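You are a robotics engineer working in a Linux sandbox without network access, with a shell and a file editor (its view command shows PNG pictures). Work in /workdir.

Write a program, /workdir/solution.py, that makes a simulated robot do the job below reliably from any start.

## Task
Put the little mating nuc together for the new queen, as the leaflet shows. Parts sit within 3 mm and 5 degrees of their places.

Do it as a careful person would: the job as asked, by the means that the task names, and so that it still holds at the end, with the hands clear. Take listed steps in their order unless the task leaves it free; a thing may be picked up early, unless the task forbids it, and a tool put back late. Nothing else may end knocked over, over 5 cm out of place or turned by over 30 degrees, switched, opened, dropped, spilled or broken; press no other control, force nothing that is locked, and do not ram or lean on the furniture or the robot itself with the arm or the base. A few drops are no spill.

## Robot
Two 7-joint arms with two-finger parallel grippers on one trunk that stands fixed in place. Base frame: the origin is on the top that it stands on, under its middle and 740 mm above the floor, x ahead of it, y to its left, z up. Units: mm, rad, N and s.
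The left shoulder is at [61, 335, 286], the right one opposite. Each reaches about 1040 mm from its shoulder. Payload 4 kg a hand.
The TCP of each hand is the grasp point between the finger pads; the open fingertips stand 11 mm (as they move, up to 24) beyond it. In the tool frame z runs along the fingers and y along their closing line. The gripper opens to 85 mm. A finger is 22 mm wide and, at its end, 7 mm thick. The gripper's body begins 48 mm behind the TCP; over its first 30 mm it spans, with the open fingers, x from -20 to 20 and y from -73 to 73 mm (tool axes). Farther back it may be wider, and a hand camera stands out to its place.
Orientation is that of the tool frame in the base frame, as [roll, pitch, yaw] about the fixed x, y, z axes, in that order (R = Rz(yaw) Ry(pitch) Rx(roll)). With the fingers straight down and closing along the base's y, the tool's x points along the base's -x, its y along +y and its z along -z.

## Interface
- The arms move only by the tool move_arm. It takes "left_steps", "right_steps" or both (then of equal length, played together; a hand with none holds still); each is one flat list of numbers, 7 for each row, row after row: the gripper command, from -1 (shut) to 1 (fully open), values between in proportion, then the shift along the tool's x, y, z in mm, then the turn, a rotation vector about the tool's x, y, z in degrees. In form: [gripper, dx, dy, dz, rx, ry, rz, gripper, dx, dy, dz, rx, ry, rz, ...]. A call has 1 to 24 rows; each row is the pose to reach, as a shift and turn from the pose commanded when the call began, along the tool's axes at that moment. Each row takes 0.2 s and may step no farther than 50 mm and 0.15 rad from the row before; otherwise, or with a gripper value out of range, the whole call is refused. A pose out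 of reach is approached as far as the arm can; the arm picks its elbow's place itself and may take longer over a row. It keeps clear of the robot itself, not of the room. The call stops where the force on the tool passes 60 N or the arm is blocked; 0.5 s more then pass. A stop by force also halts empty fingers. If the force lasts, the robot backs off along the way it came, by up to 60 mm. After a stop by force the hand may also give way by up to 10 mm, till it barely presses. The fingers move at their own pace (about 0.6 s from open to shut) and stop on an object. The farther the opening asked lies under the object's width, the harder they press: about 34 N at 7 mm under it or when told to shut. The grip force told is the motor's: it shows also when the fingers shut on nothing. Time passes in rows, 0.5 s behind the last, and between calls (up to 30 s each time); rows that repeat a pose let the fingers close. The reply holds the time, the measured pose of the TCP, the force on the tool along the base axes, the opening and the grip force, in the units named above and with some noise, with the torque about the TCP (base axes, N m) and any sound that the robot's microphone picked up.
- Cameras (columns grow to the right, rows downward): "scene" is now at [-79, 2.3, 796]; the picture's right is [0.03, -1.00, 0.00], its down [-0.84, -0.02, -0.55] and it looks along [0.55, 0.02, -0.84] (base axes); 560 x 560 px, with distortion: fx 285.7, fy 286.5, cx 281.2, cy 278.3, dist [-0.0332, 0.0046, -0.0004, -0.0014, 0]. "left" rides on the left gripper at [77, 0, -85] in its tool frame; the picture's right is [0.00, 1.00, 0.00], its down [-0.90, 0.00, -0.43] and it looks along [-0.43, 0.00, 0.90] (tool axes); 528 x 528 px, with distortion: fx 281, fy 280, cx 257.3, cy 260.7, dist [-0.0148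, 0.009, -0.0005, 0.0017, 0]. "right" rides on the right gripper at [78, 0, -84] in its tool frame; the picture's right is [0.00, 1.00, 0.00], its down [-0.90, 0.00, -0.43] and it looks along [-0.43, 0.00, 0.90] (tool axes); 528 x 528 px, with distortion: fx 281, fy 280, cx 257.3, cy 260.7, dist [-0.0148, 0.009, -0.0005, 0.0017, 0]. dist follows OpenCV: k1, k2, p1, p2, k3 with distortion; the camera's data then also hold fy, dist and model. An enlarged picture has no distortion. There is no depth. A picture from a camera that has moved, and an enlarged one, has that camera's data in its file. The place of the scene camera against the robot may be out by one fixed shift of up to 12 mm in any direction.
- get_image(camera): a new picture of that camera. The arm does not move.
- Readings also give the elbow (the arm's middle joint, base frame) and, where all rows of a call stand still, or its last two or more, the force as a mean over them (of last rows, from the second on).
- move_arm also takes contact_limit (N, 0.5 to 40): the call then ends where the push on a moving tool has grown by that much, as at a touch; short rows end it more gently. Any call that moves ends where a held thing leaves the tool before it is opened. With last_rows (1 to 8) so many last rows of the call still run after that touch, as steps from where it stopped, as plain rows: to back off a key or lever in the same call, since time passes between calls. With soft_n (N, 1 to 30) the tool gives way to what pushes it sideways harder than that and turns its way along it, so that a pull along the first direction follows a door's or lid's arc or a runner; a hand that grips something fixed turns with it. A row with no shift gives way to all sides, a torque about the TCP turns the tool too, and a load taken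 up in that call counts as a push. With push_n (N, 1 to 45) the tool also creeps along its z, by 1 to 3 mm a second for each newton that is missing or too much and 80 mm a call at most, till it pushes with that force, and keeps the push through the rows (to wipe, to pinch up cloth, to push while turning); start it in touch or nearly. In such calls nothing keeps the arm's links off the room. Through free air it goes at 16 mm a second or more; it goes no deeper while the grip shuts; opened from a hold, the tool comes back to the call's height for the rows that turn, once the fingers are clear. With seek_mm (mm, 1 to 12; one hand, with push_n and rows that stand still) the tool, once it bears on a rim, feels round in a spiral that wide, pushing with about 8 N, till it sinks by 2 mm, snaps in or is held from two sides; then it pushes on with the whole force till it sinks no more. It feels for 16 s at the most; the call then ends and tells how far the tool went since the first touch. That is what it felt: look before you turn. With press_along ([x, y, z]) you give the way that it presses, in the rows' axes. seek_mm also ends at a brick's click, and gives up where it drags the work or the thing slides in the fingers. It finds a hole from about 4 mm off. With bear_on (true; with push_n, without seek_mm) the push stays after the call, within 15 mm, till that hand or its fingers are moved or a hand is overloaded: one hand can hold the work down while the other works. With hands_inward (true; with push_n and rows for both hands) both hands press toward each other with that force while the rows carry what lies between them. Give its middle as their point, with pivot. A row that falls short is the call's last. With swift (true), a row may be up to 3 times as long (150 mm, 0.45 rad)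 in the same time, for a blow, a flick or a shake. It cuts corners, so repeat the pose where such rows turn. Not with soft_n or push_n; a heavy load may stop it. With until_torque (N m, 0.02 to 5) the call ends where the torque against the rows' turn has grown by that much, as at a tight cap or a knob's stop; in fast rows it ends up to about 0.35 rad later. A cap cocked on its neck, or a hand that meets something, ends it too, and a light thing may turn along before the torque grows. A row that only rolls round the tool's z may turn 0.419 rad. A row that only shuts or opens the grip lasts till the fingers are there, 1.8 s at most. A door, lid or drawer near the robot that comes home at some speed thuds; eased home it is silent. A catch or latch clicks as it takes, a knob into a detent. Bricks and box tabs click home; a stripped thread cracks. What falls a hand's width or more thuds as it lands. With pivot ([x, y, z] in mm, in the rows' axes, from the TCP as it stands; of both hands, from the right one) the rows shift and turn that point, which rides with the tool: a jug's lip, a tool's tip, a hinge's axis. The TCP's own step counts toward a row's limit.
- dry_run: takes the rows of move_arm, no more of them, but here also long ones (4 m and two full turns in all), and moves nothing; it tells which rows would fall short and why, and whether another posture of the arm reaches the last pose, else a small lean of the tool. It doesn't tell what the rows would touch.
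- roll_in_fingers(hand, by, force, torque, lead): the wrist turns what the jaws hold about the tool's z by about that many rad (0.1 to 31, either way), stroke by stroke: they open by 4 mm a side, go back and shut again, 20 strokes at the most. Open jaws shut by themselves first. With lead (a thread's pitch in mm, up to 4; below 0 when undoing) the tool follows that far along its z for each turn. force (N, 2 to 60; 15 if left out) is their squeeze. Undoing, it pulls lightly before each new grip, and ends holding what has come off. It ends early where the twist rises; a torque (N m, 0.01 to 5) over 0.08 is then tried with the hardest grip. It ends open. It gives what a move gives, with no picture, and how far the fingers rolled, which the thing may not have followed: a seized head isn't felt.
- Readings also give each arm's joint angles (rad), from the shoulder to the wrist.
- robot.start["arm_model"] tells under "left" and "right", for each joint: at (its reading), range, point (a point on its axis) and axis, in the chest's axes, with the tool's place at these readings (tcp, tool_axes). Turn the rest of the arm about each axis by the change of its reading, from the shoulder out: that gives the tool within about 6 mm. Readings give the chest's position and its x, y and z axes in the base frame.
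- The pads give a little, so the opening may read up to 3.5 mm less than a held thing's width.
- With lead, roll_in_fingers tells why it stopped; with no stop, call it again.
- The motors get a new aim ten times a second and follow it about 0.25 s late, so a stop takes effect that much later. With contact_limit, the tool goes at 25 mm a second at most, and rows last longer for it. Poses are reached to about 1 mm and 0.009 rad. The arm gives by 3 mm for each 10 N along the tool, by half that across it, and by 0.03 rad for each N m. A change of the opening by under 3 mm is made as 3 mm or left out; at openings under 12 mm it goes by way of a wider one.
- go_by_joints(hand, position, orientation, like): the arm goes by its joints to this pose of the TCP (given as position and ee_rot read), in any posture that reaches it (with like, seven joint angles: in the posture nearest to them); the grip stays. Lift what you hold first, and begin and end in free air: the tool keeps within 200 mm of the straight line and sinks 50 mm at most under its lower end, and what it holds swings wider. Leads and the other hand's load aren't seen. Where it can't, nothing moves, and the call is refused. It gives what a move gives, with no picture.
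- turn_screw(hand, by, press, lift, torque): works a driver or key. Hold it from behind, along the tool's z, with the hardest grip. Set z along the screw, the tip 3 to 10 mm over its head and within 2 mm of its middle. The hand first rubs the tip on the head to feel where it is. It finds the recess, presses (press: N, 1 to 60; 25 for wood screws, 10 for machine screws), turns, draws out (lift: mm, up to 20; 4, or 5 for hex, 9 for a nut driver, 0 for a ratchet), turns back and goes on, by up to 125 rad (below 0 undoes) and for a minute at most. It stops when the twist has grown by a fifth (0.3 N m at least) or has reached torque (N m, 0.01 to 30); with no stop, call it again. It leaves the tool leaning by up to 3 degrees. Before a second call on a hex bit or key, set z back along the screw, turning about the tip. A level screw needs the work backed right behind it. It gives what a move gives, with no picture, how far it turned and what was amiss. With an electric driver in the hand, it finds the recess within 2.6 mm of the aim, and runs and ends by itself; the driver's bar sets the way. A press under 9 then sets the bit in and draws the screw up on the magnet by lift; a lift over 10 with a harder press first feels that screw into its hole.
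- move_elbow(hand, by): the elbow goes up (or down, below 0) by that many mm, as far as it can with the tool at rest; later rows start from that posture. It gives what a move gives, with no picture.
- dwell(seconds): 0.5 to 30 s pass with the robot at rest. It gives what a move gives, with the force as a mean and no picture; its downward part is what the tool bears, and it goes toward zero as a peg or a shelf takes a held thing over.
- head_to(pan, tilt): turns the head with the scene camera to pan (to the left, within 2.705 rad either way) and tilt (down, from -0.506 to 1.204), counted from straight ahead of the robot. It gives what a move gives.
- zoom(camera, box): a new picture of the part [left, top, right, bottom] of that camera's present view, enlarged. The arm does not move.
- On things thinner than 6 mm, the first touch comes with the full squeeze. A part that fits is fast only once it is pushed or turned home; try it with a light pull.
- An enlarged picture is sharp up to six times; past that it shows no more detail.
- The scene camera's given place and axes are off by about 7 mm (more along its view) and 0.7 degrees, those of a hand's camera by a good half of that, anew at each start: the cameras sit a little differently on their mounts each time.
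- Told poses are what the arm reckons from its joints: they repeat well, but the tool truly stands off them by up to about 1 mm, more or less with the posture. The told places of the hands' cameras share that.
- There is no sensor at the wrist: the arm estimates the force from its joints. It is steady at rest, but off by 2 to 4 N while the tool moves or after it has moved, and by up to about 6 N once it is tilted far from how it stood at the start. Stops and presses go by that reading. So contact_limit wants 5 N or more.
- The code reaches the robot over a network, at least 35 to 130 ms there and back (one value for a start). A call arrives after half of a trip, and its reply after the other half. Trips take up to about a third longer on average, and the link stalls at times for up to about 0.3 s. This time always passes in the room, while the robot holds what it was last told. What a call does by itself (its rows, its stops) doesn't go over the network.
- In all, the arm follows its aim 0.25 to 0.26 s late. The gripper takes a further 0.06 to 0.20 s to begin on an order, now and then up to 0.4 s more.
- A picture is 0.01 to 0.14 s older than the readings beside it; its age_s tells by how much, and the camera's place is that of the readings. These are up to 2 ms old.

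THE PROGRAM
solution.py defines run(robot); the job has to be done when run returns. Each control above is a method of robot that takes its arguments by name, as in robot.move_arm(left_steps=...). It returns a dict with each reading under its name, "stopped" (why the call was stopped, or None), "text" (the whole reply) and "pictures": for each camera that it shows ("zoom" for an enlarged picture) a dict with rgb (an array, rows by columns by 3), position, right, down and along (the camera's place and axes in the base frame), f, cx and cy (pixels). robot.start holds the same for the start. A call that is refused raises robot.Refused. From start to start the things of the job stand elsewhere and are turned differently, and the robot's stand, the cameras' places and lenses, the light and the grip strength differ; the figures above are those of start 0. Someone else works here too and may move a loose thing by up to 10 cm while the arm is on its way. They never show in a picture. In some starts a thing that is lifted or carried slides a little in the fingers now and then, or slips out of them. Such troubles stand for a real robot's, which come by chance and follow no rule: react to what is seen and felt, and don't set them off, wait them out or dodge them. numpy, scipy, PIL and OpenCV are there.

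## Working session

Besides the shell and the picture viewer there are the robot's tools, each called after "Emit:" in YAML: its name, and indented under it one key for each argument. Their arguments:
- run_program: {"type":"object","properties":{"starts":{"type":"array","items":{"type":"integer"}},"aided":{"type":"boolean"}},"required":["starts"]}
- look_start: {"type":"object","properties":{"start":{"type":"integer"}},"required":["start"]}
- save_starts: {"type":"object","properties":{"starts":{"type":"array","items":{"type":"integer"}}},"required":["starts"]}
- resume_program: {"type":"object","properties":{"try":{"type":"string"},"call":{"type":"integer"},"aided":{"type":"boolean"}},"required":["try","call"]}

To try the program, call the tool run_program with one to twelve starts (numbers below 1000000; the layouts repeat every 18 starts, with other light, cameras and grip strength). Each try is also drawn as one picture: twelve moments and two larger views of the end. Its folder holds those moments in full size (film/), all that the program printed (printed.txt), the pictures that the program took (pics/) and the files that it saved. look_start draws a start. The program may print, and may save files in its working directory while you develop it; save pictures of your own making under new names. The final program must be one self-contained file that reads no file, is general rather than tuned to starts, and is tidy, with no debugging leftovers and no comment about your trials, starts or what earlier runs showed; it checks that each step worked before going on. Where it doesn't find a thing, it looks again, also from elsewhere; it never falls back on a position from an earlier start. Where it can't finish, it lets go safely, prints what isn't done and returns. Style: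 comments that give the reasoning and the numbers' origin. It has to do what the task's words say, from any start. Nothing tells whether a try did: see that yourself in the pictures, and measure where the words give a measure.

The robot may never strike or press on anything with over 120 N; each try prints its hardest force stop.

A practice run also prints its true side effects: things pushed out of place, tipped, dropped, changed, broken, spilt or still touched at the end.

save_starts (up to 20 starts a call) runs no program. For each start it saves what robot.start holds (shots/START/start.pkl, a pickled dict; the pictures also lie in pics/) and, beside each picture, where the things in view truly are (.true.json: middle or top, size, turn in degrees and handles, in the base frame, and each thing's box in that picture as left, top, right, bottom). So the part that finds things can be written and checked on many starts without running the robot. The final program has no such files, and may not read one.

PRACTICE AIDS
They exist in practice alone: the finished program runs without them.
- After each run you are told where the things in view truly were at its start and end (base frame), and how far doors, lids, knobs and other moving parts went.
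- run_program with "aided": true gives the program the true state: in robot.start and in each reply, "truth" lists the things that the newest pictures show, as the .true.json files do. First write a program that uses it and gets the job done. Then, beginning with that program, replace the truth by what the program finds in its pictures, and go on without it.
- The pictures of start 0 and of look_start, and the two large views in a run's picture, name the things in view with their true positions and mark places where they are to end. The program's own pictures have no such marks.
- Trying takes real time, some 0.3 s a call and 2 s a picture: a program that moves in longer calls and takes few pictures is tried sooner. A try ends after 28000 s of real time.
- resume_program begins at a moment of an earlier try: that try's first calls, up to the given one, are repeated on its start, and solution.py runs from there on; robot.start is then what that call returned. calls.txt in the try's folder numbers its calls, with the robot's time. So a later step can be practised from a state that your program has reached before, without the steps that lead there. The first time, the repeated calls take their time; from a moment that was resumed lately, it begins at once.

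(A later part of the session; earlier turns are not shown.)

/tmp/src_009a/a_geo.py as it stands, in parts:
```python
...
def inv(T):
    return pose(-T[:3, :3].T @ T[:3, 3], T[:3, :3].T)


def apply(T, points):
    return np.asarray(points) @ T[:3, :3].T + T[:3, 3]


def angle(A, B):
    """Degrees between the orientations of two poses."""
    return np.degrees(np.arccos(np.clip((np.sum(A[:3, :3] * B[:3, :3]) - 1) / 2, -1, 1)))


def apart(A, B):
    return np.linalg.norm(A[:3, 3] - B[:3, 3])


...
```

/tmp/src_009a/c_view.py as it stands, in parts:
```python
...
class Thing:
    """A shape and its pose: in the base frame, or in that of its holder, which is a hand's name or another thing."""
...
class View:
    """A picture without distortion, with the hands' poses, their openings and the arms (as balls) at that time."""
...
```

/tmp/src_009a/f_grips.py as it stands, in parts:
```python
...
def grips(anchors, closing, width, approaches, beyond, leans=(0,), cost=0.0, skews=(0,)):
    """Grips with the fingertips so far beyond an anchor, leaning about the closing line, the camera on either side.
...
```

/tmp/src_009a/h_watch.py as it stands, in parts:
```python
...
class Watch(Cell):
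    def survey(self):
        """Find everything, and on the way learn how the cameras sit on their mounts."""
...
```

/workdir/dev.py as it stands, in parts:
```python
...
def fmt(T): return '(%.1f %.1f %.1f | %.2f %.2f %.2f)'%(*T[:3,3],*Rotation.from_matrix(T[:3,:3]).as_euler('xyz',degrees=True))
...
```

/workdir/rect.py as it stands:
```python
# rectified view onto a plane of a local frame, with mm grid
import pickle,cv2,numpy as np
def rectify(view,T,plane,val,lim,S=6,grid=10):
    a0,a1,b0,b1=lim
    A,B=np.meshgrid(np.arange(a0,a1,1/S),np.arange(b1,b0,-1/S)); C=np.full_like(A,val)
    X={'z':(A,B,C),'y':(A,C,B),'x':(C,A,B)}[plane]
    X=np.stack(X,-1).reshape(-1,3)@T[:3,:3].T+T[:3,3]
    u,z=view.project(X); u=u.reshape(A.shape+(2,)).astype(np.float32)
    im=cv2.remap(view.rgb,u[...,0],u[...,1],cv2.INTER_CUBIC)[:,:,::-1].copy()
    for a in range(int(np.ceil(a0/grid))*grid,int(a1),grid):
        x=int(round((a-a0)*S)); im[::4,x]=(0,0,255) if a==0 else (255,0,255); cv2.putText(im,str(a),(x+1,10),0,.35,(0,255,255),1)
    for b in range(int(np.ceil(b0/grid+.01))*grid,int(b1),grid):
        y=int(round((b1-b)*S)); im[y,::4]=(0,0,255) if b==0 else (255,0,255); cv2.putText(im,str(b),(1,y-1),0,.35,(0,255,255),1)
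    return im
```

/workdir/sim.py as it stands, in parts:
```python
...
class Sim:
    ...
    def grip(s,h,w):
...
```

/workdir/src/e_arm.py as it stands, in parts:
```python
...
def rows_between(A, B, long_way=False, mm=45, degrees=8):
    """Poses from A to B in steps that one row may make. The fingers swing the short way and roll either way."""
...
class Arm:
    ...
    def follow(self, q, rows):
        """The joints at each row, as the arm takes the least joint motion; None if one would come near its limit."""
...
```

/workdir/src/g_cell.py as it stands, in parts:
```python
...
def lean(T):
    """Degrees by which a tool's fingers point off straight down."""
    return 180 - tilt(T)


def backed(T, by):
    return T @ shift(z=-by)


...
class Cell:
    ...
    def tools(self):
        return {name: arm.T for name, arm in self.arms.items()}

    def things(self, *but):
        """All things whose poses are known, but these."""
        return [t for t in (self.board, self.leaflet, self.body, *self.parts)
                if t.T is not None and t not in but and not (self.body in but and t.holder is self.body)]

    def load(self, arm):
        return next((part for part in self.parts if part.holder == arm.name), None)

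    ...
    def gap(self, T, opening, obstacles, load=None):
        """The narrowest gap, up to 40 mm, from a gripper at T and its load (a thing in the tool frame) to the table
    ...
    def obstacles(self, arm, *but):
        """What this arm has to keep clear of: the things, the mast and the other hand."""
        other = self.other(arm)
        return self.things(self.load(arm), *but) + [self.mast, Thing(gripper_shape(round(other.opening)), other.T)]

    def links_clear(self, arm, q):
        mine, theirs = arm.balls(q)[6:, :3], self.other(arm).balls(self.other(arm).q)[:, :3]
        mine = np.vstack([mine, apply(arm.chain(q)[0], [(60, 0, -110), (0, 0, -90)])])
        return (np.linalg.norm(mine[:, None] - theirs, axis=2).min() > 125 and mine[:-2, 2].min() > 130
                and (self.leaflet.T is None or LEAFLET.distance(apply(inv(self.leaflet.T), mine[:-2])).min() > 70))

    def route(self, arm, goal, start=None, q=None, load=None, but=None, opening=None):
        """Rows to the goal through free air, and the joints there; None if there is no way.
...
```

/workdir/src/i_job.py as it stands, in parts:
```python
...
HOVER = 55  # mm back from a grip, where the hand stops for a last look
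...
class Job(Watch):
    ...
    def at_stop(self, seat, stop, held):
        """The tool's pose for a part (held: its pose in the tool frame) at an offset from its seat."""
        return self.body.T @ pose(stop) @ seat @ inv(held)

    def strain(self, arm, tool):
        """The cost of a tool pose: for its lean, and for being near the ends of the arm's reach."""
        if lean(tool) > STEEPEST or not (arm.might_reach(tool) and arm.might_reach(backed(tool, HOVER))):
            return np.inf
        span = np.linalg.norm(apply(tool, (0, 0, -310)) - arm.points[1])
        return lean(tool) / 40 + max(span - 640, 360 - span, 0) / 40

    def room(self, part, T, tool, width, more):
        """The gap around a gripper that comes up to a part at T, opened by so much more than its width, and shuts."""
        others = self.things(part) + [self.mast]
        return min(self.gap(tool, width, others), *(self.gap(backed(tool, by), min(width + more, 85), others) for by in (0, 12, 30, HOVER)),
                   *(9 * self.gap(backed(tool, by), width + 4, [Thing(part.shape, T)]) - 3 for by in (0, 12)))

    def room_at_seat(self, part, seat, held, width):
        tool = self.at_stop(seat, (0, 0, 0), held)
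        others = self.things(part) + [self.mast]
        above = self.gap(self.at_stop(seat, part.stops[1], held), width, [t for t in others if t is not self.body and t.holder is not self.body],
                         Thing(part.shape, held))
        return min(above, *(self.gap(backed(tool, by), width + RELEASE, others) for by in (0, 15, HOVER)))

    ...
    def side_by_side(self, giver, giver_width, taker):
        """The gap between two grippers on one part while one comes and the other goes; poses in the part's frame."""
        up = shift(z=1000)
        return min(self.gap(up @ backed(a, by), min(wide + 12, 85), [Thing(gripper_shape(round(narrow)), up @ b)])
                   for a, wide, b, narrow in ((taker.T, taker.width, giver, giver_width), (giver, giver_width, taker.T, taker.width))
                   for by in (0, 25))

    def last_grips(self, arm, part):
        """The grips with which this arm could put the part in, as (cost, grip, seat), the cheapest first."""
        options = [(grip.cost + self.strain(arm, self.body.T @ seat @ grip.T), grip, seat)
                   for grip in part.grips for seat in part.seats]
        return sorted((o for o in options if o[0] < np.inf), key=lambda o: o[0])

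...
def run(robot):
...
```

```bash
cd /workdir; export OMP_NUM_THREADS=1 OPENBLAS_NUM_THREADS=1; cat > st.py <<'E'
from dev import *
class Rob:
    class Refused(Exception): pass
def load_view(d,n,job):
    p=pickle.load(open(f'{d}/v{n:03d}.pk','rb')); v=View.__new__(View)
    cam=job.scene if p['camera']=='scene' else job.arms[p['camera']].camera
    cam.mount,cam.cast=p['mount'],p['cast']
    v.camera,v.tools,v.openings,v.balls,v.f,v.centre,v.told=cam,p['tools'],p['openings'],p['balls'],p['f'],p['centre'],p['told']
    v.rgb=cv2.imread(f'{d}/v{n:03d}.png')[:,:,::-1].copy(); v.size=np.array(v.rgb.shape[1::-1]); v.n=n; v.state=p['state']
    return v
def job_at(run,n):
    d='/workdir/runs/'+run; r=Rob(); r.start=pickle.load(open('/workdir/shots/%d/start.pkl'%(int(run.split('start')[1])%18),'rb'))
    job=Job(r); job.d=d
    for name,(m,c) in pickle.load(open(d+'/survey.pk','rb'))[1].items():
        cam=job.scene if name=='scene' else job.arms[name].camera; cam.mount,cam.cast=m,c
    v=load_view(d,n,job); f=f'{d}/s{n:03d}.pk'; state=pickle.load(open(f,'rb')) if os.path.exists(f) else v.state
    for t,(T,h) in zip((job.board,job.leaflet,job.body,*job.parts),state):
        t.T,t.holder=T,job.body if h=='body' else h
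        if t is not job.board and t is not job.leaflet and t.held: t.grip=min(t.grips,key=lambda g:apart(g.T,inv(T))+angle(g.T,inv(T))); t.anchor=T
    for h,a in job.arms.items():
        a.T=v.tools[h]; a.opening=v.openings[h]; a.asked=0 if job.load(a) else a.opening
        c=a.follow(a.home[1],rows_between(a.home[0],a.T)) or a.follow(a.home[1],rows_between(a.home[0],a.T,True)); a.q=c[-1] if c else a.home[1]
        if not c: print('no q for',h)
    return job,v
def part(job,name): return [p for p in job.parts if p.name.startswith(name)][0]
E
cat > p3.py <<'E'
from st import *
job,v=job_at('009_start20',57); p=part(job,'vent'); arm=job.arms['left']
print(p.grips.index(p.grip),fmt(inv(p.T)),fmt(job.body.T))
seat=p.seats[0]; tool=job.at_stop(seat,(0,0,0),p.T); print(fmt(tool),job.strain(arm,tool),job.room_at_seat(p,seat,p.T,14),job.room_at_seat(p,seat,inv(p.grip.T),14))
P=[job.at_stop(seat,st,p.T) for st in (p.stops[0],(0,0,0))]
print([np.linalg.norm(apply(T,(0,0,-310))-arm.points[1]) for T in P+[backed(P[1],55)]])
for st in ((arm.T,arm.q),arm.home):
    w=job.route(arm,P[0],*st,Thing(p.shape,p.T),p,14); print(w and w[1])
    if w: print(arm.follow(w[1],rows_between(*P)),arm.follow(w[1],rows_between(*P)+rows_between(P[1],backed(P[1],HOVER))))
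for a in job.arms.values(): print(a.name,[(round(c,1),p.grips.index(g)) for c,g,s in job.last_grips(a,p)[:8]])
E
python p3.py
```

```text
5 (0.1 -24.5 84.7 | -179.98 25.15 -90.01) (419.0 96.8 9.4 | -0.19 -0.09 55.60)
(524.0 83.0 102.4 | -179.88 24.96 -34.37) 1.2492472438875695 6.443534851074219 5.768119812011719
[np.float64(693.7870984502368), np.float64(665.0145199233456), np.float64(696.7224353795729)]
None
None
left [(np.float64(0.2), 1), (np.float64(0.4), 3), (np.float64(1.8), 5), (np.float64(3.2), 0), (np.float64(3.4), 2), (np.float64(4.8), 4), (np.float64(4.8), 370), (np.float64(4.8), 371)]
right [(np.float64(0.4), 3), (np.float64(0.5), 1), (np.float64(2.1), 5), (np.float64(3.4), 2), (np.float64(3.5), 0), (np.float64(4.9), 378), (np.float64(4.9), 379), (np.float64(4.9), 60)]
```

```bash
cd /workdir; export OMP_NUM_THREADS=1 OPENBLAS_NUM_THREADS=1; cat >> p3.py <<'E'
T0,q=arm.home; rows=rows_between(T0,P[0]); c=arm.follow(q,rows); print(c and c[-1])
c2=arm.follow(q,rows_between(T0,P[0],True)); print(c2 and c2[-1])
ob=job.obstacles(arm,p)
for c,rr in ((c,rows),(c2,rows_between(T0,P[0],True))):
  if c:
    print([round(float(job.gap(T,14,ob,Thing(p.shape,p.T)))) for T in rr]); print([job.links_clear(arm,j) for j in c])
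print(fmt(job.arms['right'].T),job.arms['right'].q,fmt(job.leaflet.T))
E
python p3.py | tail -n +8; grep "^#17[1-9]" runs/009_start20/log.txt | cut -c1-200
```

```text
None
None
(439.5 -420.4 348.4 | 179.91 -0.34 97.57) [-0.28  0.19 -0.05  1.51  0.    1.44  1.94] (232.0 256.6 2.1 | -0.01 0.06 43.01)
#171 t280 r hand_over n=4 (469.9 -89.1 316.9|162.2 -65.7 109.5) err [-0.5  0.1  0.2] 0.07 F [0.6 3.5 1.1] o60.5  
#172 t282 r travel<park<hand_over n=9 (439.5 -420.4 348.4|179.9 -0.3 97.6) err [-0.5 -0.4 -1.6] 0.51 F [-0.3  0.1 -1.5] o60.5 [-1.   0.4 -1.1  1.5  0.3  1.5  1.6] 
#173 view 57 left hand_over
#174 t312 l travel<park<clear_away n=9 (439.6 418.6 349.1|-180.0 -0.1 77.8) err [-0.4 -1.4 -0.9] 0.15 F [-0.3  0.9  0. ] o14.0 [ 0.5  0.2  0.9  1.5 -0.2  1.5 -0.9] 
```

```bash
cd /workdir; export OMP_NUM_THREADS=1 OPENBLAS_NUM_THREADS=1; cat >> p3.py <<'E'
print('---')
for lw in (False,True):
    rows=rows_between(T0,P[0],lw); qq=q
    for i,r in enumerate(rows):
        c=arm.follow(qq,[r])
        if not c: print('fail at',i,len(rows),qq); break
        qq=c[-1]
print(arm.home[1],fmt(arm.home[0]))
E
python p3.py | tail -n 4
```

```text
---
fail at 8 9 [ 0.37  0.84 -0.24  0.91  0.2   1.8  -0.05]
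fail at 19 40 [ 0.42  0.45  0.32  1.38 -0.04  1.52 -2.92]
[-0.23  0.19  0.01  1.51 -0.    1.44  0.04] (440.0 420.0 350.0 | 180.00 0.00 11.46)
```

```bash
cd /workdir; export OMP_NUM_THREADS=1 OPENBLAS_NUM_THREADS=1; python lg.py 009_start22 6 20 | cut -c1-200; python lg.py 009_start25 5 20 | cut -c1-200;  python lg.py 009_start25 7 8 | cut -c1-200; cat ov.py | head -20
```

```text
vent slide v58l
 DRY left hand would fall short: row 12, 13, 14 (row 12: joint 7 at its end (1 is at the shoulder); short by 1.0 mm and 0.89 rad; another posture of the arm reaches the last pose) v59l v60l
 best vent slide inspect 0.64 0.64 0.47 0.39 (518.7 17.2 10.8|70.2 0.4 -9.5)
 best vent slide inspect 0.63 0.47 0.47 0.02 (518.7 17.1 10.9|70.2 0.4 -9.6)
!!!! Trouble('there is no way to take the vent slide and put it in')


vent slide v50l v51l
 DRY left hand would fall short: row 13, 14, 15 (row 13: joint 7 at its end (1 is at the shoulder); short by 0.0 mm and 0.541 rad; another posture of the arm reaches the last pose) v52l
 best vent slide inspect 0.74 0.62 0.54 0.51 (550.0 47.6 28.7|90.2 -50.9 -18.7)
 best vent slide inspect 0.74 0.62 0.54 0.51 (550.0 47.6 28.7|90.2 -50.9 -18.7)
!!!! Trouble('there is no way to take the vent slide and put it in')


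vent slide v67r
 DRY right hand would fall short: row 13, 14, 15, 16 (row 13: joint 7 at its end (1 is at the shoulder); short by 1.0 mm and 0.681 rad; another posture of the arm reaches the last pose) v68r v69r
 best vent slide inspect 0.71 0.71 0.62 0.16 (550.4 47.7 28.3|89.3 -50.8 -18.3)
 best vent slide inspect 0.71 0.62 0.58 0.46 (550.4 47.7 28.3|89.3 -50.8 -18.3)
== plan vent slide right w 3 19 cost 2.8 (33.4 0.0 30.6|180.0 70.0 0.0) lean 43 2.3s
 DRY right hand would fall short: row 13 (row 13: joint 7 at its end (1 is at the shoulder); short by 4.0 mm and 2.793 rad; another posture of the arm reaches the last pose)
#202 t318 r travel n=25 err [-0. 0.6 0.7] 0.26 F [-1. 1.6 -1. ] o18.7  v70r 0.57 d0.3 (550.3 47.7 28.2|89.6 -50.7 -18.4) inbody (47.9 -135.1 18.8|89.6 -50.8 -108.3)
from dev import *
SHAPES=[BOARD,LEAFLET,BODY]+[p.shape for st in list_steps() for p in st]
def things_of(state):
    L=[Thing(sh,T,h) for sh,(T,h) in zip(SHAPES,state)]
    for t in L:
        if t.holder=='body': t.holder=L[2]
    return L
def getview(d,n,cams=None):
    k=pickle.load(open(f'{d}/v{n:03d}.pk','rb')); c=Camera(k['camera']) if cams is None else cams[k['camera']]
    if cams is None: c.mount,c.cast=k['mount'],k['cast']
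    T=k['told']; v=View(dict(rgb=cv2.imread(f'{d}/v{n:03d}.png')[:,:,::-1],f=k['f'],cx=k['centre'][0]+.5,cy=k['centre'][1]+.5,position=T[:3,3],right=T[:3,0],down=T[:3,1],along=T[:3,2]),c,k['tools'],k['openings'],k['balls'])
    v.before=things_of(k['state']); p=f'{d}/s{n:03d}.pk'; v.after=things_of(pickle.load(open(p,'rb'))) if os.path.exists(p) else v.before; v.n=n
    return v
if __name__=='__main__':
    a=sys.argv[1:]; raw='raw' in a; sv='sv' in a; sc=1.5 if 'big' in a else 1; ims=[]
    for x in a:
        if x in('raw','sv','big'): continue
        if not x.isdigit(): d=x if x[0]=='/' else 'runs/'+x; continue
        if sv:
            st,m=pickle.load(open(d+'/survey.pk','rb')); cams=newmounts()
```

```bash
cd /workdir; export OMP_NUM_THREADS=1 OPENBLAS_NUM_THREADS=1; python ov.py 009_start22 58 59 60 009_start25 50 51 52
```

```text
(no output)
```

View /workdir/m.png

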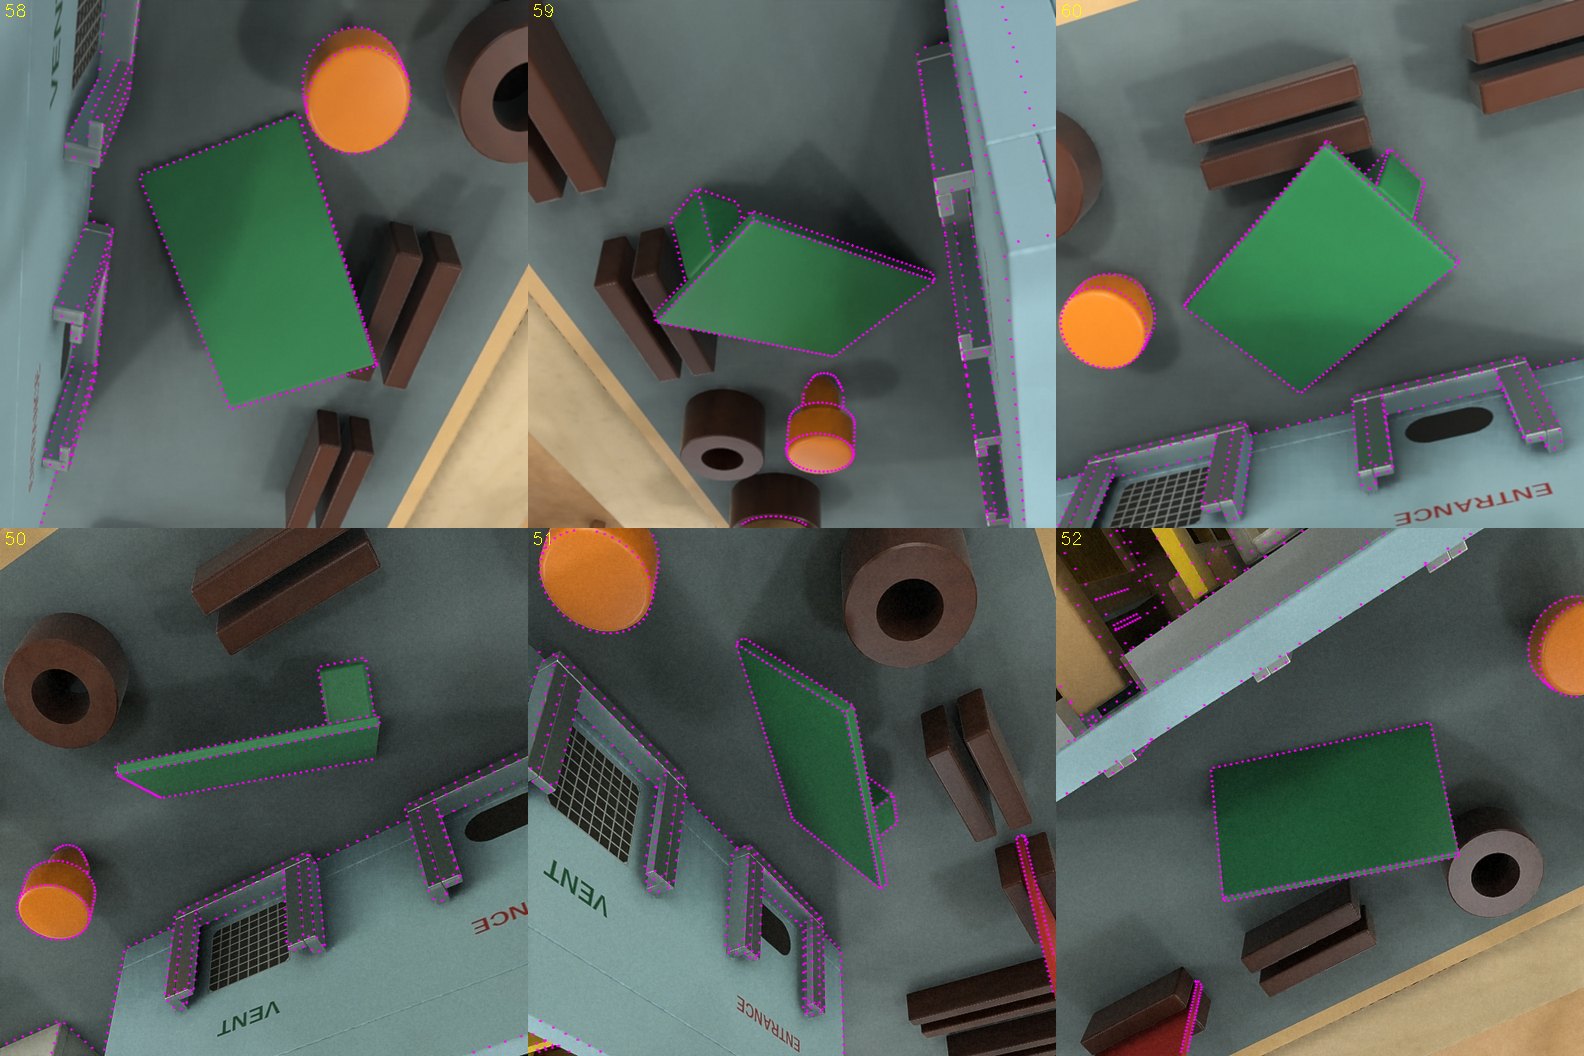

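```bash
cd /workdir; export OMP_NUM_THREADS=1 OPENBLAS_NUM_THREADS=1; cat > p4.py <<'E'
from st import *
job,v=job_at(sys.argv[1],int(sys.argv[2])); p=part(job,sys.argv[3]); L=[]
for i,g in enumerate(p.grips):
    tool=p.T@g.T; st=[job.strain(a,tool) for a in job.arms.values()]
    if lean(tool)<60:
        r=max(job.room(p,p.T,tool,g.width,m) for m in (16,8))
        worst=min((min(job.gap(backed(tool,by),g.width+w,[t]) for by in (0,12,30,55) for w in (0,8)),getattr(t,'name','board')) for t in job.things(p))
        L.append((r,i,g,st,worst))
for r,i,g,st,w in sorted(L,key=lambda x:-x[0])[:10]:
    print(i,g.width,fmt(g.T),'lean %.0f'%lean(p.T@g.T),np.round(st,1),'room %.1f'%r,w[1],'side %.0f'%max(job.side_by_side(g.T,g.width,l) for l in p.grips[:6]))
E
python p4.py 009_start22 60 vent 2>&1 | grep -v Warn; python p4.py 009_start25 52 vent 2>&1 | grep -v Warn
```

```text
120 48 (0.0 13.4 41.2 | 180.00 50.00 90.00) lean 20 [0.5 0.5] room -1.3 nuc body side 16
121 48 (0.0 13.4 41.2 | 180.00 -50.00 -90.00) lean 20 [0.5 0.5] room -1.3 nuc body side 9
122 48 (2.0 10.7 39.0 | -172.00 50.00 90.00) lean 22 [1.3 0.5] room -1.8 board side 16
125 48 (2.0 10.7 39.0 | 172.00 -50.00 -90.00) lean 22 [1.3 0.5] room -1.8 board side 10
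182 48 (2.0 10.7 45.0 | -172.00 50.00 90.00) lean 22 [1.4 0.5] room -1.9 board side 13
185 48 (2.0 10.7 45.0 | 172.00 -50.00 -90.00) lean 22 [1.4 0.5] room -1.9 board side 4
240 48 (0.0 13.4 53.2 | 180.00 50.00 90.00) lean 20 [0.5 0.5] room -2.6 board side 11
241 48 (0.0 13.4 53.2 | 180.00 -50.00 -90.00) lean 20 [0.5 0.5] room -2.6 board side 6
180 48 (0.0 13.4 47.2 | 180.00 50.00 90.00) lean 20 [0.5 0.5] room -2.7 board side 15
181 48 (0.0 13.4 47.2 | 180.00 -50.00 -90.00) lean 20 [0.5 0.5] room -2.7 board side 5
364 3 (33.4 0.0 19.4 | 0.00 -70.00 0.00) lean 43 [inf inf] room 5.8 board side 23
365 3 (33.4 0.0 19.4 | 0.00 70.00 180.00) lean 43 [inf inf] room 5.8 board side 23
362 3 (34.4 0.0 25.0 | 0.00 -90.00 0.00) lean 39 [inf inf] room 5.5 board side 26
363 3 (34.4 0.0 25.0 | 180.00 90.00 0.00) lean 39 [inf inf] room 5.5 board side 26
368 3 (30.5 0.0 14.5 | 0.00 -50.00 0.00) lean 53 [inf inf] room 2.9 board side 17
369 3 (30.5 0.0 14.5 | 0.00 50.00 180.00) lean 53 [inf inf] room 2.9 board side 17
367 3 (33.4 0.0 30.6 | 180.00 70.00 0.00) lean 43 [inf 1.8] room -6.6 entrance slide side 20
366 3 (33.4 0.0 30.6 | 180.00 -70.00 180.00) lean 43 [inf 1.8] room -8.5 entrance slide side 6
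390 3 (10.5 0.0 -6.5 | 0.00 -40.00 0.00) lean 60 [inf inf] room -9.2 board side 35
370 3 (30.5 0.0 35.5 | 180.00 -50.00 180.00) lean 54 [inf inf] room -10.3 entrance slide side -1
```

```bash
cd /workdir; (python lg.py 009_start22 2-3 11 full; python lg.py 009_start32 3-4 11 full; python lg.py 009_start32 11-12 11 full;  python lg.py 009_start31 6-7 19 full) | grep -v "DRY\|close_on\|^$" | cut -c1-190; grep -c SLIP runs/009*/log.txt
```

```text
comb frame
== plan comb frame right w 12 28 cost 0.0 (0.0 0.0 94.5|180.0 0.0 -90.0) lean 0 0.2s
#89 t176 r travel n=8 (405.5 -136.5 157.7|-179.9 0.0 -44.3) err [-0.3 -1.7 -0.2] 0.06 F [ 0.8 -0.6 -1.1] o27.5  v26r 0.73 d2.7 (404.2 -133.4 8.6|-0.2 -0.1 45.5) inbody (-175.6 -124.6 -0.3|-0
#92 t180 r feel_to n=5 (403.7 -132.3 103.5|-179.7 -0.4 -44.7) err [0. 0.9 0.4] 0.16 F [ 1. -1.6 -0.8] o27.5 
#93 t181 r jaws n=1 (403.7 -132.4 103.3|-179.7 -0.4 -44.7) err [ 0. -0.1 -0.2] 0.00 F [ 1.1 -1.5 -0.8] o11.9 
#94 t182 r feel_to n=4 (403.6 -132.5 118.2|-179.7 -0.4 -44.7) err [-0.1 -0.1 -0.1] 0.00 F [ 0. 0. -1.5] o11.9 
#95 t183 r travel n=1 (403.2 -132.6 128.7|-179.7 -0.4 -44.7) err [-0.5 -0.2 0.4] 0.00 F [ 0.6 0.9 -1.8] o11.9  v27r 0.62 d0.4 slid (0.8 -0.1 0.1|-0.0 -0.4 -0.0) inbody (-175.1 -124.2 25.2|-0
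#97 t186 r travel n=8 (387.2 29.1 232.5|-180.0 -0.4 -44.3) err [ 0.3 1.2 -0.3] 0.32 F [0.8 0.4 0.1] o0.0 STOP exc
!!!! Trouble('the comb frame has left the fingers')
comb frame
== plan comb frame right w 12 28 cost 0.0 (0.0 0.0 94.5|180.0 0.0 -90.0) lean 0 0.1s
#116 t196 r travel n=5 (542.8 -126.9 159.2|-179.9 -0.1 0.8) err [ 0.1 -0.5 0.9] 0.46 F [-2.6 -0.3 -0.3] o27.7  v40r 0.70 d1.8 (542.0 -125.5 8.9|-0.5 -0.2 91.2) inbody (-178.9 -160.7 -1.4|-0.
#119 t199 r feel_to n=5 (541.0 -125.1 103.7|180.0 -0.6 1.3) err [-0.1 0.6 0.3] 0.00 F [0.1 0.8 1.4] o27.7 
#120 t200 r jaws n=1 (541.0 -125.1 103.6|180.0 -0.6 1.3) err [ 0. 0. -0.1] 0.00 F [0.1 0.9 1.4] o11.9 
#121 t201 r feel_to n=4 (541.1 -125.1 119.2|180.0 -0.7 1.3) err [0.1 0. 0.6] 0.11 F [-0.8 0.2 -1.9] o11.9 
#122 t202 r travel n=1 (540.7 -125.2 128.1|180.0 -0.7 1.3) err [-0.3 -0.1 -0.5] 0.11 F [-1.6 0.2 -0.9] o11.9  v41r 0.60 d0.3 slid (-0.0 0.2 0.3|0.0 0.0 0.0) inbody (-178.7 -160.7 23.0|-0.3 -
#124 t204 r travel n=9 (539.8 -124.0 230.6|180.0 -0.7 1.3) err [ 128. -170.9 -2.7] 12.84 F [-1.1 -0.7 -2.1] o0.0 STOP exc
!!!! Trouble('the comb frame has left the fingers')
roof
== plan roof left w 16 32 cost 0.0 (0.0 0.0 61.4|180.0 0.0 180.0) lean 0 0.2s
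#323 t468 l travel n=38 (378.8 379.9 126.0|180.0 0.3 91.0) err [ 0.5 -0.3 0.4] 0.19 F [ 0. 0.2 -0.5] o32.0  v110l 0.60 d1.7 (377.5 378.3 9.1|0.0 -0.3 -88.8) inbody (282.1 100.7 0.0|0.0 -0.3 
#326 t472 l feel_to n=5 (376.1 378.4 70.0|180.0 0.2 90.9) err [-1.3 -0.2 -0.5] 0.00 F [ 1.1 0.2 -0.5] o32.0 
#327 t473 l feel_to n=1 (378.1 378.7 70.3|180.0 0.2 90.9) err [ 0.7 0.1 -0.2] 0.00 F [ 1.3 -0.3 -0.9] o32.0 
#328 t474 l jaws n=1 (378.2 378.6 70.3|180.0 0.2 91.4) err [ 0.1 -0.1 0. ] 0.46 F [ 0.7 -0.3 -0.8] o15.8 
#329 t475 l feel_to n=4 (377.6 378.8 85.2|180.0 0.2 91.4) err [-0.6 0.2 -0.1] 0.00 F [ 0.4 -0.8 -2.5] o15.8 
#330 t476 l travel n=1 (378.5 378.8 95.2|179.9 0.2 91.4) err [ 0.3 0.2 -0.1] 0.06 F [ 0.2 -0.5 -1.6] o15.8  v111l 0.56 d0.8 slid (-0.5 0.1 -0.3|-0.0 0.1 0.1) inbody (282.1 99.4 25.0|0.1 -0.1
entrance slide v66l v67l
 best entrance slide inspect 0.61 0.61 0.61 0.60 (629.5 -29.4 31.7|-90.2 -5.6 104.5)
 best entrance slide inspect 0.80 0.68 0.61 0.60 (557.9 -47.9 31.4|89.8 -5.7 104.5)
== plan entrance slide left w 74 85 cost 4.5 (14.5 11.8 37.0|90.0 0.0 -12.0) lean 6 2.2s
#210 t339 l travel n=4 (588.5 -20.1 99.7|179.5 6.2 103.9) err [-0.1 -0.1 0.3] 0.59 F [-0.1 -1.3 2.2] o85.2  v69l 0.75 d0.3 (557.9 -47.9 31.4|89.6 -5.7 104.4) inbody (-6.8 -199.2 22.4|89.6 -5
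#213 t341 l feel_to n=5 (590.4 -26.1 44.8|179.6 6.4 104.5) err [ 0. -0.2 -0. ] 0.00 F [ 0.7 -0.5 -0.2] o85.2 
#214 t343 l jaws n=1 (590.7 -26.1 45.4|179.5 6.4 104.5) err [0.3 0. 0.6] 0.11 F [ 0.8 -0.4 0.1] o74.0 
#215 t344 l feel_to n=4 (591.1 -25.7 60.1|179.5 6.4 104.5) err [ 0.4 0.4 -0.3] 0.00 F [0.4 1.2 1.5] o74.0 
#216 t345 l travel n=2 (590.3 -25.8 85.3|179.5 6.4 104.5) err [-0.4 0.3 -0.1] 0.00 F [ 0.6 -0.6 1.7] o74.0  v70l 0.54 d0.6 slid (-0.2 0.0 0.7|-0.0 0.1 0.0) inbody (-6.9 -199.4 62.1|89.4 -5.7
#219 t351 l travel<set_down n=18 (124.9 -133.0 166.3|160.7 11.8 56.3) err [ 0.8 -0.2 120.2] 0.46 F [-1.7 1. 0.4] o0.0 STOP exc
!!!! Trouble('the entrance slide has left the fingers')
entrance slide v71r
 best entrance slide spot 0.57 0.57 0.37 0.37 0.04 0.04 0.00 0.00 (226.1 -119.5 35.7|-109.8 -0.2 87.1) v72r
runs/009_start18/log.txt:0
runs/009_start20/log.txt:0
runs/009_start22/log.txt:1
runs/009_start23/log.txt:1
runs/009_start24/log.txt:1
runs/009_start25/log.txt:2
runs/009_start26/log.txt:2
runs/009_start29/log.txt:1
runs/009_start31/log.txt:1
runs/009_start32/log.txt:4
runs/009_start34/log.txt:0
```

```bash
cd /workdir; (python lg.py 009_start26 1-2 16 full; python lg.py 009_start26 10-11 60 | tail -n 22;  python lg.py 009_start29 4-5 16 full) | grep -v "DRY\|^$" | cut -c1-250
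```

```text
feeder
== plan feeder left w 12 28 cost 0.0 (0.0 0.0 83.5|180.0 0.0 0.0) lean 0 0.1s
#57 t117 l travel n=10 (165.4 -131.1 147.9|-180.0 0.0 126.7) err [-0.1 -1.1 0.3] 0.25 F [-0.8 -0.3 1.5] o28.4  v18l 0.46 d1.4 (166.1 -130.3 8.8|0.0 0.2 126.6) inbody (-324.5 55.2 -0.8|0.0 0.2 81.7)
#59 t118 l close_on n=2 (166.3 -130.3 113.6|-180.0 0.0 126.7) err [ 0.3 -0.3 -0.7] 0.17 F [0.3 1. 1.5] o28.4 
#60 t120 l feel_to n=5 (166.2 -129.5 93.0|-180.0 0.0 126.7) err [0.2 0.6 0.7] 0.00 F [0.3 1.1 2.6] o28.4 
#61 t121 l jaws n=1 (165.8 -129.4 93.0|-180.0 0.0 126.7) err [-0.4 0.1 0. ] 0.00 F [0.2 2.2 2. ] o2.8 
#62 t122 l jaws n=1 (165.8 -129.4 93.0|-180.0 0.0 126.7) err [0. 0. 0.] 0.00 F [0.2 1.6 1.8] o28.0 
#63 t123 l close_on n=3 (166.1 -130.6 147.6|-180.0 0.0 126.7) err [ 0.1 -0.7 0.3] 0.17 F [-0.1 1.9 0. ] o28.0 
!!!! Trouble('the left hand got no proper grip on the feeder')
feeder
 QDIFF  v19r v20r
 best feeder inspect 0.60 0.19 0.16 0.00 (126.8 -162.0 9.9|0.2 0.1 126.8)
 best feeder inspect 0.62 0.60 0.00 0.00 (126.8 -162.0 9.9|-0.1 -0.1 -53.3)
== plan feeder left w 12 28 cost 0.0 (0.0 0.0 83.5|180.0 0.0 180.0) lean 0 0.2s
== plan cell plug left w 24 40 cost 0.0 (0.0 0.0 46.1|180.0 0.0 0.0) lean 3 0.4s
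#300 t466 l travel n=13 err [-0.6 -0.4 -0.2] 0.37 F [0.2 0.9 3.1] o40.0  v94l 0.35 d1.8 (537.1 -5.9 7.7|-1.7 -1.8 126.0) inbody (25.8 -119.0 -1.2|-1.6 -1.8 81.1)
#302 t467 l close_on n=3 err [-0.1 0.5 -0.1] 0.42 F [-1.1 -0.5 1.3] o40.0 
#303 t469 l feel_to n=5 err [-0. -0.3 -0.1] 0.11 F [-1.6 0.1 2.4] o40.0 
#304 t470 l jaws n=1 err [0. 0. 0.2] 0.00 F [-1.4 0.1 3. ] o23.7 
#305 t471 l feel_to n=4 err [-0.1 0.1 0.6] 0.00 F [ 0.2 0.4 -0.3] o23.7 
#306 t472 l travel n=1 err [ 0.7 -0.2 -0.4] 0.00 F [-0.5 -0.8 0.8] o23.7  v95l 0.08 d0.3 slid (0.0 -0.0 -0.0|-0.0 0.0 -0.0) inbody (26.1 -119.9 23.5|-2.0 -1.7 81.0)
#308 t475 l travel n=7 err [ 0.8 -0.4 0.4] 0.31 F [ 0. -1.4 0.6] o23.7  v96l 0.26 d4.4 SLIP 4.4 slid (-1.0 -0.0 2.6|0.0 -2.8 -0.0) inbody (-17.9 -4.2 135.3|0.2 2.8 90.2) v97r |b 0.39 d1.3 0.22 d5.6 SLIP 3.0 JOINT slid (1.9 -0.1 -2.1|0.0 -2.8 0.0) inb
#312 t483 l feel_to<lower n=6 err [-0. -0.4 -0.2] 0.23 F [-1.2 -1. 1.6] o23.7  v98l v99l v100r |b 0.37 d0.6 0.26 d0.2 JOINT slid (2.1 -0.1 -2.1|0.0 -2.8 -0.0) inbody (-18.5 0.4 108.4|0.0 -0.2 90.1)
#316 t487 l feel_to<lower n=2 err [-0.2 0.3 0.2] 0.00 F [-1.7 -0.9 1. ] o23.7 
#317 t488 l feel_to<lower n=7 err [-0.9 -0. 0.4] 0.00 F [-1.9 1.7 -0.1] o23.7 
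#318 t490 l feel_to<lower n=6 err [ 0.2 -0.3 6.7] 0.32 F [-5.2 3. 12.4] o23.7  v101l v102r |b 0.37 d0.4 0.16 d0.2 JOINT slid (1.9 -0.1 -2.1|-0.0 -2.9 0.0) inbody (-17.9 -1.1 83.9|0.0 0.1 90.1)
 ENTRY cell plug (-1.1 -0.1 1.4|0.0 0.1 0.1)
#321 t495 l jaws<let_go n=1 err [ 0.2 0.1 -0.2] 0.00 F [-2.3 2.1 1.4] o29.3 
#322 t497 l let_go n=4 err [ 0.1 0.5 -6.2] 0.11 F [-0.3 0.1 -0.1] o85.3  v103l |b 0.22 d0.4 0.55 d3.1 (424.1 45.7 89.9|-0.0 0.6 134.9) inbody (-17.6 -2.3 80.6|-0.1 0.6 90.0)
!!!! Trouble('the cell plug may not sit right')
cell plug v104l
 best cell plug inspect 0.46 0.46 0.45 0.44 (423.0 46.3 91.7|0.2 -0.3 -134.5)
 best cell plug inspect 0.45 0.44 0.08 0.03 (422.9 46.5 91.7|0.1 -0.2 -139.8) |b 0.39 d0.4
comb frame
== plan comb frame left w 12 28 cost 4.6 (0.0 43.2 89.7|180.0 -40.0 -90.0) lean 40 0.8s
#134 t220 l travel n=14 (261.7 -181.2 140.4|-177.5 -40.1 -45.8) err [ 1.2 -0.1 -0.9] 0.25 F [ 0. 0.8 -0.8] o27.5  v42l 0.58 d1.2 (319.8 -232.7 9.8|-0.0 -1.8 44.9) inbody (161.4 -236.3 0.6|0.0 -1.7 98.7)
#136 t221 l close_on n=2 (276.9 -195.3 116.6|-177.9 -39.9 -46.4) err [ 0. -0.9 0.3] 0.24 F [-0.1 0.1 0. ] o27.5 
#137 t223 l feel_to n=5 (287.3 -203.8 99.7|-177.9 -40.0 -46.4) err [-0. 0.3 0.2] 0.11 F [ 0.3 0.1 -0.6] o27.5 
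#138 t224 l jaws n=1 (287.2 -203.9 100.0|-178.0 -40.0 -46.3) err [-0.1 -0.1 0.3] 0.10 F [-0.1 -0.4 -0.1] o12.1 
#139 t226 l feel_to n=4 (287.3 -204.1 114.5|-178.0 -39.9 -46.4) err [ 0.1 -0.2 -0.5] 0.16 F [ 0.3 -0.3 -0.6] o12.1 
#140 t227 l travel n=1 (287.6 -203.7 125.3|-177.8 -40.1 -46.5) err [0.4 0.2 0.3] 0.22 F [ 0.6 0.5 -0.3] o12.1  v43l 0.47 d0.3 slid (-0.1 0.2 0.6|0.0 0.0 0.1) inbody (161.8 -236.0 26.1|-0.1 -1.6 98.6)
#142 t230 l park<plan_or_tidy n=6 (286.5 -204.8 368.5|-177.5 -40.2 -46.7) err [-1.1 -1.1 -1.5] 0.25 F [ 0.9 0.5 -1.1] o12.1 
!!!! Refused('it found no way there; nothing moved')
Traceback (most recent call last):
 File "solution.py", line 2059, in _install
 return old(self, part)
 File "solution.py", line 1909, in install
 plan = self.plan_or_tidy(self.arms[part.holder], self.plan_entry, part)
```

```bash
cd /workdir; for s in 18 20 22 23 24 25 26 29 31 32 34; do echo -n "$s: "; grep "== plan" runs/009_start$s/log.txt | sed -E 's/== plan (queen |comb |cell )?([a-z]{3})[a-z]*( slide| board)? ([lr])[a-z]* w ([0-9]+) [0-9]+ cost ([0-9.]+).*lean ([0-9]+).*/\2-\4\5c\6L\7/' | tr '\n' ' '; echo; done; python lg.py 009_start34 6 40 | grep -v "DRY\|close_on\|^$" | cut -c1-200
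```

```text
18: exc-l12c0.0L2 fee-l12c0.0L1 fra-r12c0.0L0 fra-r12c0.0L0 fra-r12c4.6L40 ven-r48c5.2L21 ent-r48c2.8L9 cro-l15c0.0L0 cor-l34c0.0L1 plu-l24c0.0L1 roo-l16c0.0L0 
20: exc-l12c0.0L2 fee-l12c0.0L0 fra-r12c0.0L1 fra-r12c0.0L1 fra-r12c4.6L39 ven-r48c4.4L35 
22: exc-l12c0.0L2 fee-l12c0.0L0 fra-r12c0.0L0 fra-r12c0.0L0 fra-r12c4.6L40 fra-l12c3.0L7 ent-r48c2.0L11 
23: exc-l12c0.0L2 fee-l12c0.0L0 fra-r12c0.0L1 fra-r12c0.0L1 fra-r12c4.6L39 ven-r48c2.8L11 ent-r48c2.8L9 cro-l15c0.7L12 cor-l34c0.0L1 plu-l24c0.0L1 roo-l16c0.0L0 
24: exc-l12c0.0L2 fee-l12c0.0L0 fra-r12c0.0L1 fra-r12c0.0L1 fra-r12c4.6L40 ven-r48c5.2L24 ent-r48c3.6L20 cro-l15c0.7L12 cor-l34c0.0L0 plu-l24c0.0L1 roo-l16c0.0L0 
25: exc-r12c0.0L2 fee-r12c0.0L0 fra-r12c0.0L1 fra-r12c0.0L0 fra-l12c4.6L40 ent-r14c0.4L1 ven-r3c2.8L43 cro-l15c0.0L0 cor-l34c0.0L1 plu-l24c0.0L2 roo-l16c0.0L0 
26: exc-l12c0.0L2 fee-l12c0.0L0 fee-l12c0.0L0 fra-r12c0.0L1 fra-r12c0.0L1 fra-r12c4.6L40 ven-r48c3.6L51 ent-r48c2.0L11 cro-l15c0.0L0 cor-l34c0.0L0 plu-l24c0.0L3 roo-l16c0.0L0 
29: exc-l12c0.0L2 fee-l12c0.0L0 fra-l12c0.0L1 fra-l12c0.0L1 fra-l12c4.6L40 ven-l48c2.8L0 ent-r48c2.0L8 cro-l15c0.7L12 cor-l34c0.0L1 plu-l24c0.0L0 roo-l16c0.0L0 
31: exc-l12c0.0L2 fee-r12c0.0L15 fra-r12c0.0L0 fra-r12c0.0L1 fra-r12c4.6L40 ven-r48c2.0L1 ent-l74c4.5L6 ent-l48c2.8L1 cro-l15c0.0L0 cor-l34c0.0L1 plu-l24c0.0L2 roo-l16c0.0L0 
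32: exc-r12c0.0L2 fee-r12c0.0L1 fra-r12c0.0L0 fra-r12c0.0L0 fra-r12c0.0L1 fra-r12c0.0L41 ven-l14c0.4L2 ent-r48c2.8L7 cro-l15c0.0L1 cor-l34c0.0L1 plu-l24c0.0L2 roo-l16c0.0L0 roo-l16c0.0L0 
34: exc-r12c0.0L2 fee-r12c0.0L0 fra-r12c0.0L1 fra-r12c0.0L0 fra-l12c4.6L40 ven-l48c2.8L0 ent-l48c4.4L28 ent-r48c2.8L1 cro-l15c0.0L0 cor-l34c0.0L1 plu-l24c0.0L3 roo-l16c0.0L0 
entrance slide v64l v65l
 best entrance slide inspect 0.64 0.13 0.09 0.00 (596.4 108.3 21.8|88.9 -28.2 137.1)
 best entrance slide inspect 0.63 0.46 0.44 0.29 (596.4 108.3 21.8|88.8 -28.2 137.2)
== plan entrance slide left w 48 64 cost 4.4 (2.0 13.1 49.2|-8.0 -70.0 90.0) lean 28 1.3s
#219 t360 l travel n=25 err [ 0.7 -0.3 0.4] 0.27 F [ 1.5 -0.9 -2.9] o64.0  v67l 0.82 d0.3 (596.5 108.1 21.7|88.7 -28.2 137.4) inbody (-161.4 -37.4 12.6|88.6 -28.3 -46.0)
#222 t362 l feel_to n=5 err [-0.8 -0.8 -0.7] 0.11 F [-0.2 0. -0.2] o64.0 
#223 t363 l feel_to n=1 err [ 0.4 -0.7 0.3] 0.06 F [ 0.1 -0.3 -0.8] o64.0 
#224 t365 l jaws n=1 err [0.4 1.1 0.6] 0.32 F [-1.1 0.1 -1. ] o48.8 
#225 t366 l feel_to n=4 err [-0.7 -0.1 -0.7] 0.00 F [-0.2 -0.5 -0.6] o48.8 
#226 t367 l travel n=1 err [ 0.1 -0.5 0.4] 0.11 F [-0.7 -1.1 -0.9] o48.8  v68l 0.64 d0.8 slid (-1.9 -0.0 0.4|-0.0 0.1 0.0) inbody (-161.0 -36.2 37.9|88.5 -28.0 -45.8)
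#230 t376 l travel<set_down n=29 err [-1. 0.3 -0.3] 0.33 F [-0.4 1.1 -1.5] o48.8 
#231 t378 l feel_to<set_down n=7 err [ 0.6 -0.2 0.7] 0.47 F [-0.1 1.9 -0.8] o48.8 
#232 t379 l jaws<let_go<set_down n=1 err [-0.4 0.2 -1.2] 0.51 F [-0.6 1.9 -0.9] o60.3 
#233 t380 l let_go<set_down n=4 err [0.1 0.9 0.8] 0.36 F [-0.8 -1.3 -1.8] o60.3 
!!!! Trouble("the entrance slide can't be put in as it was held")
```

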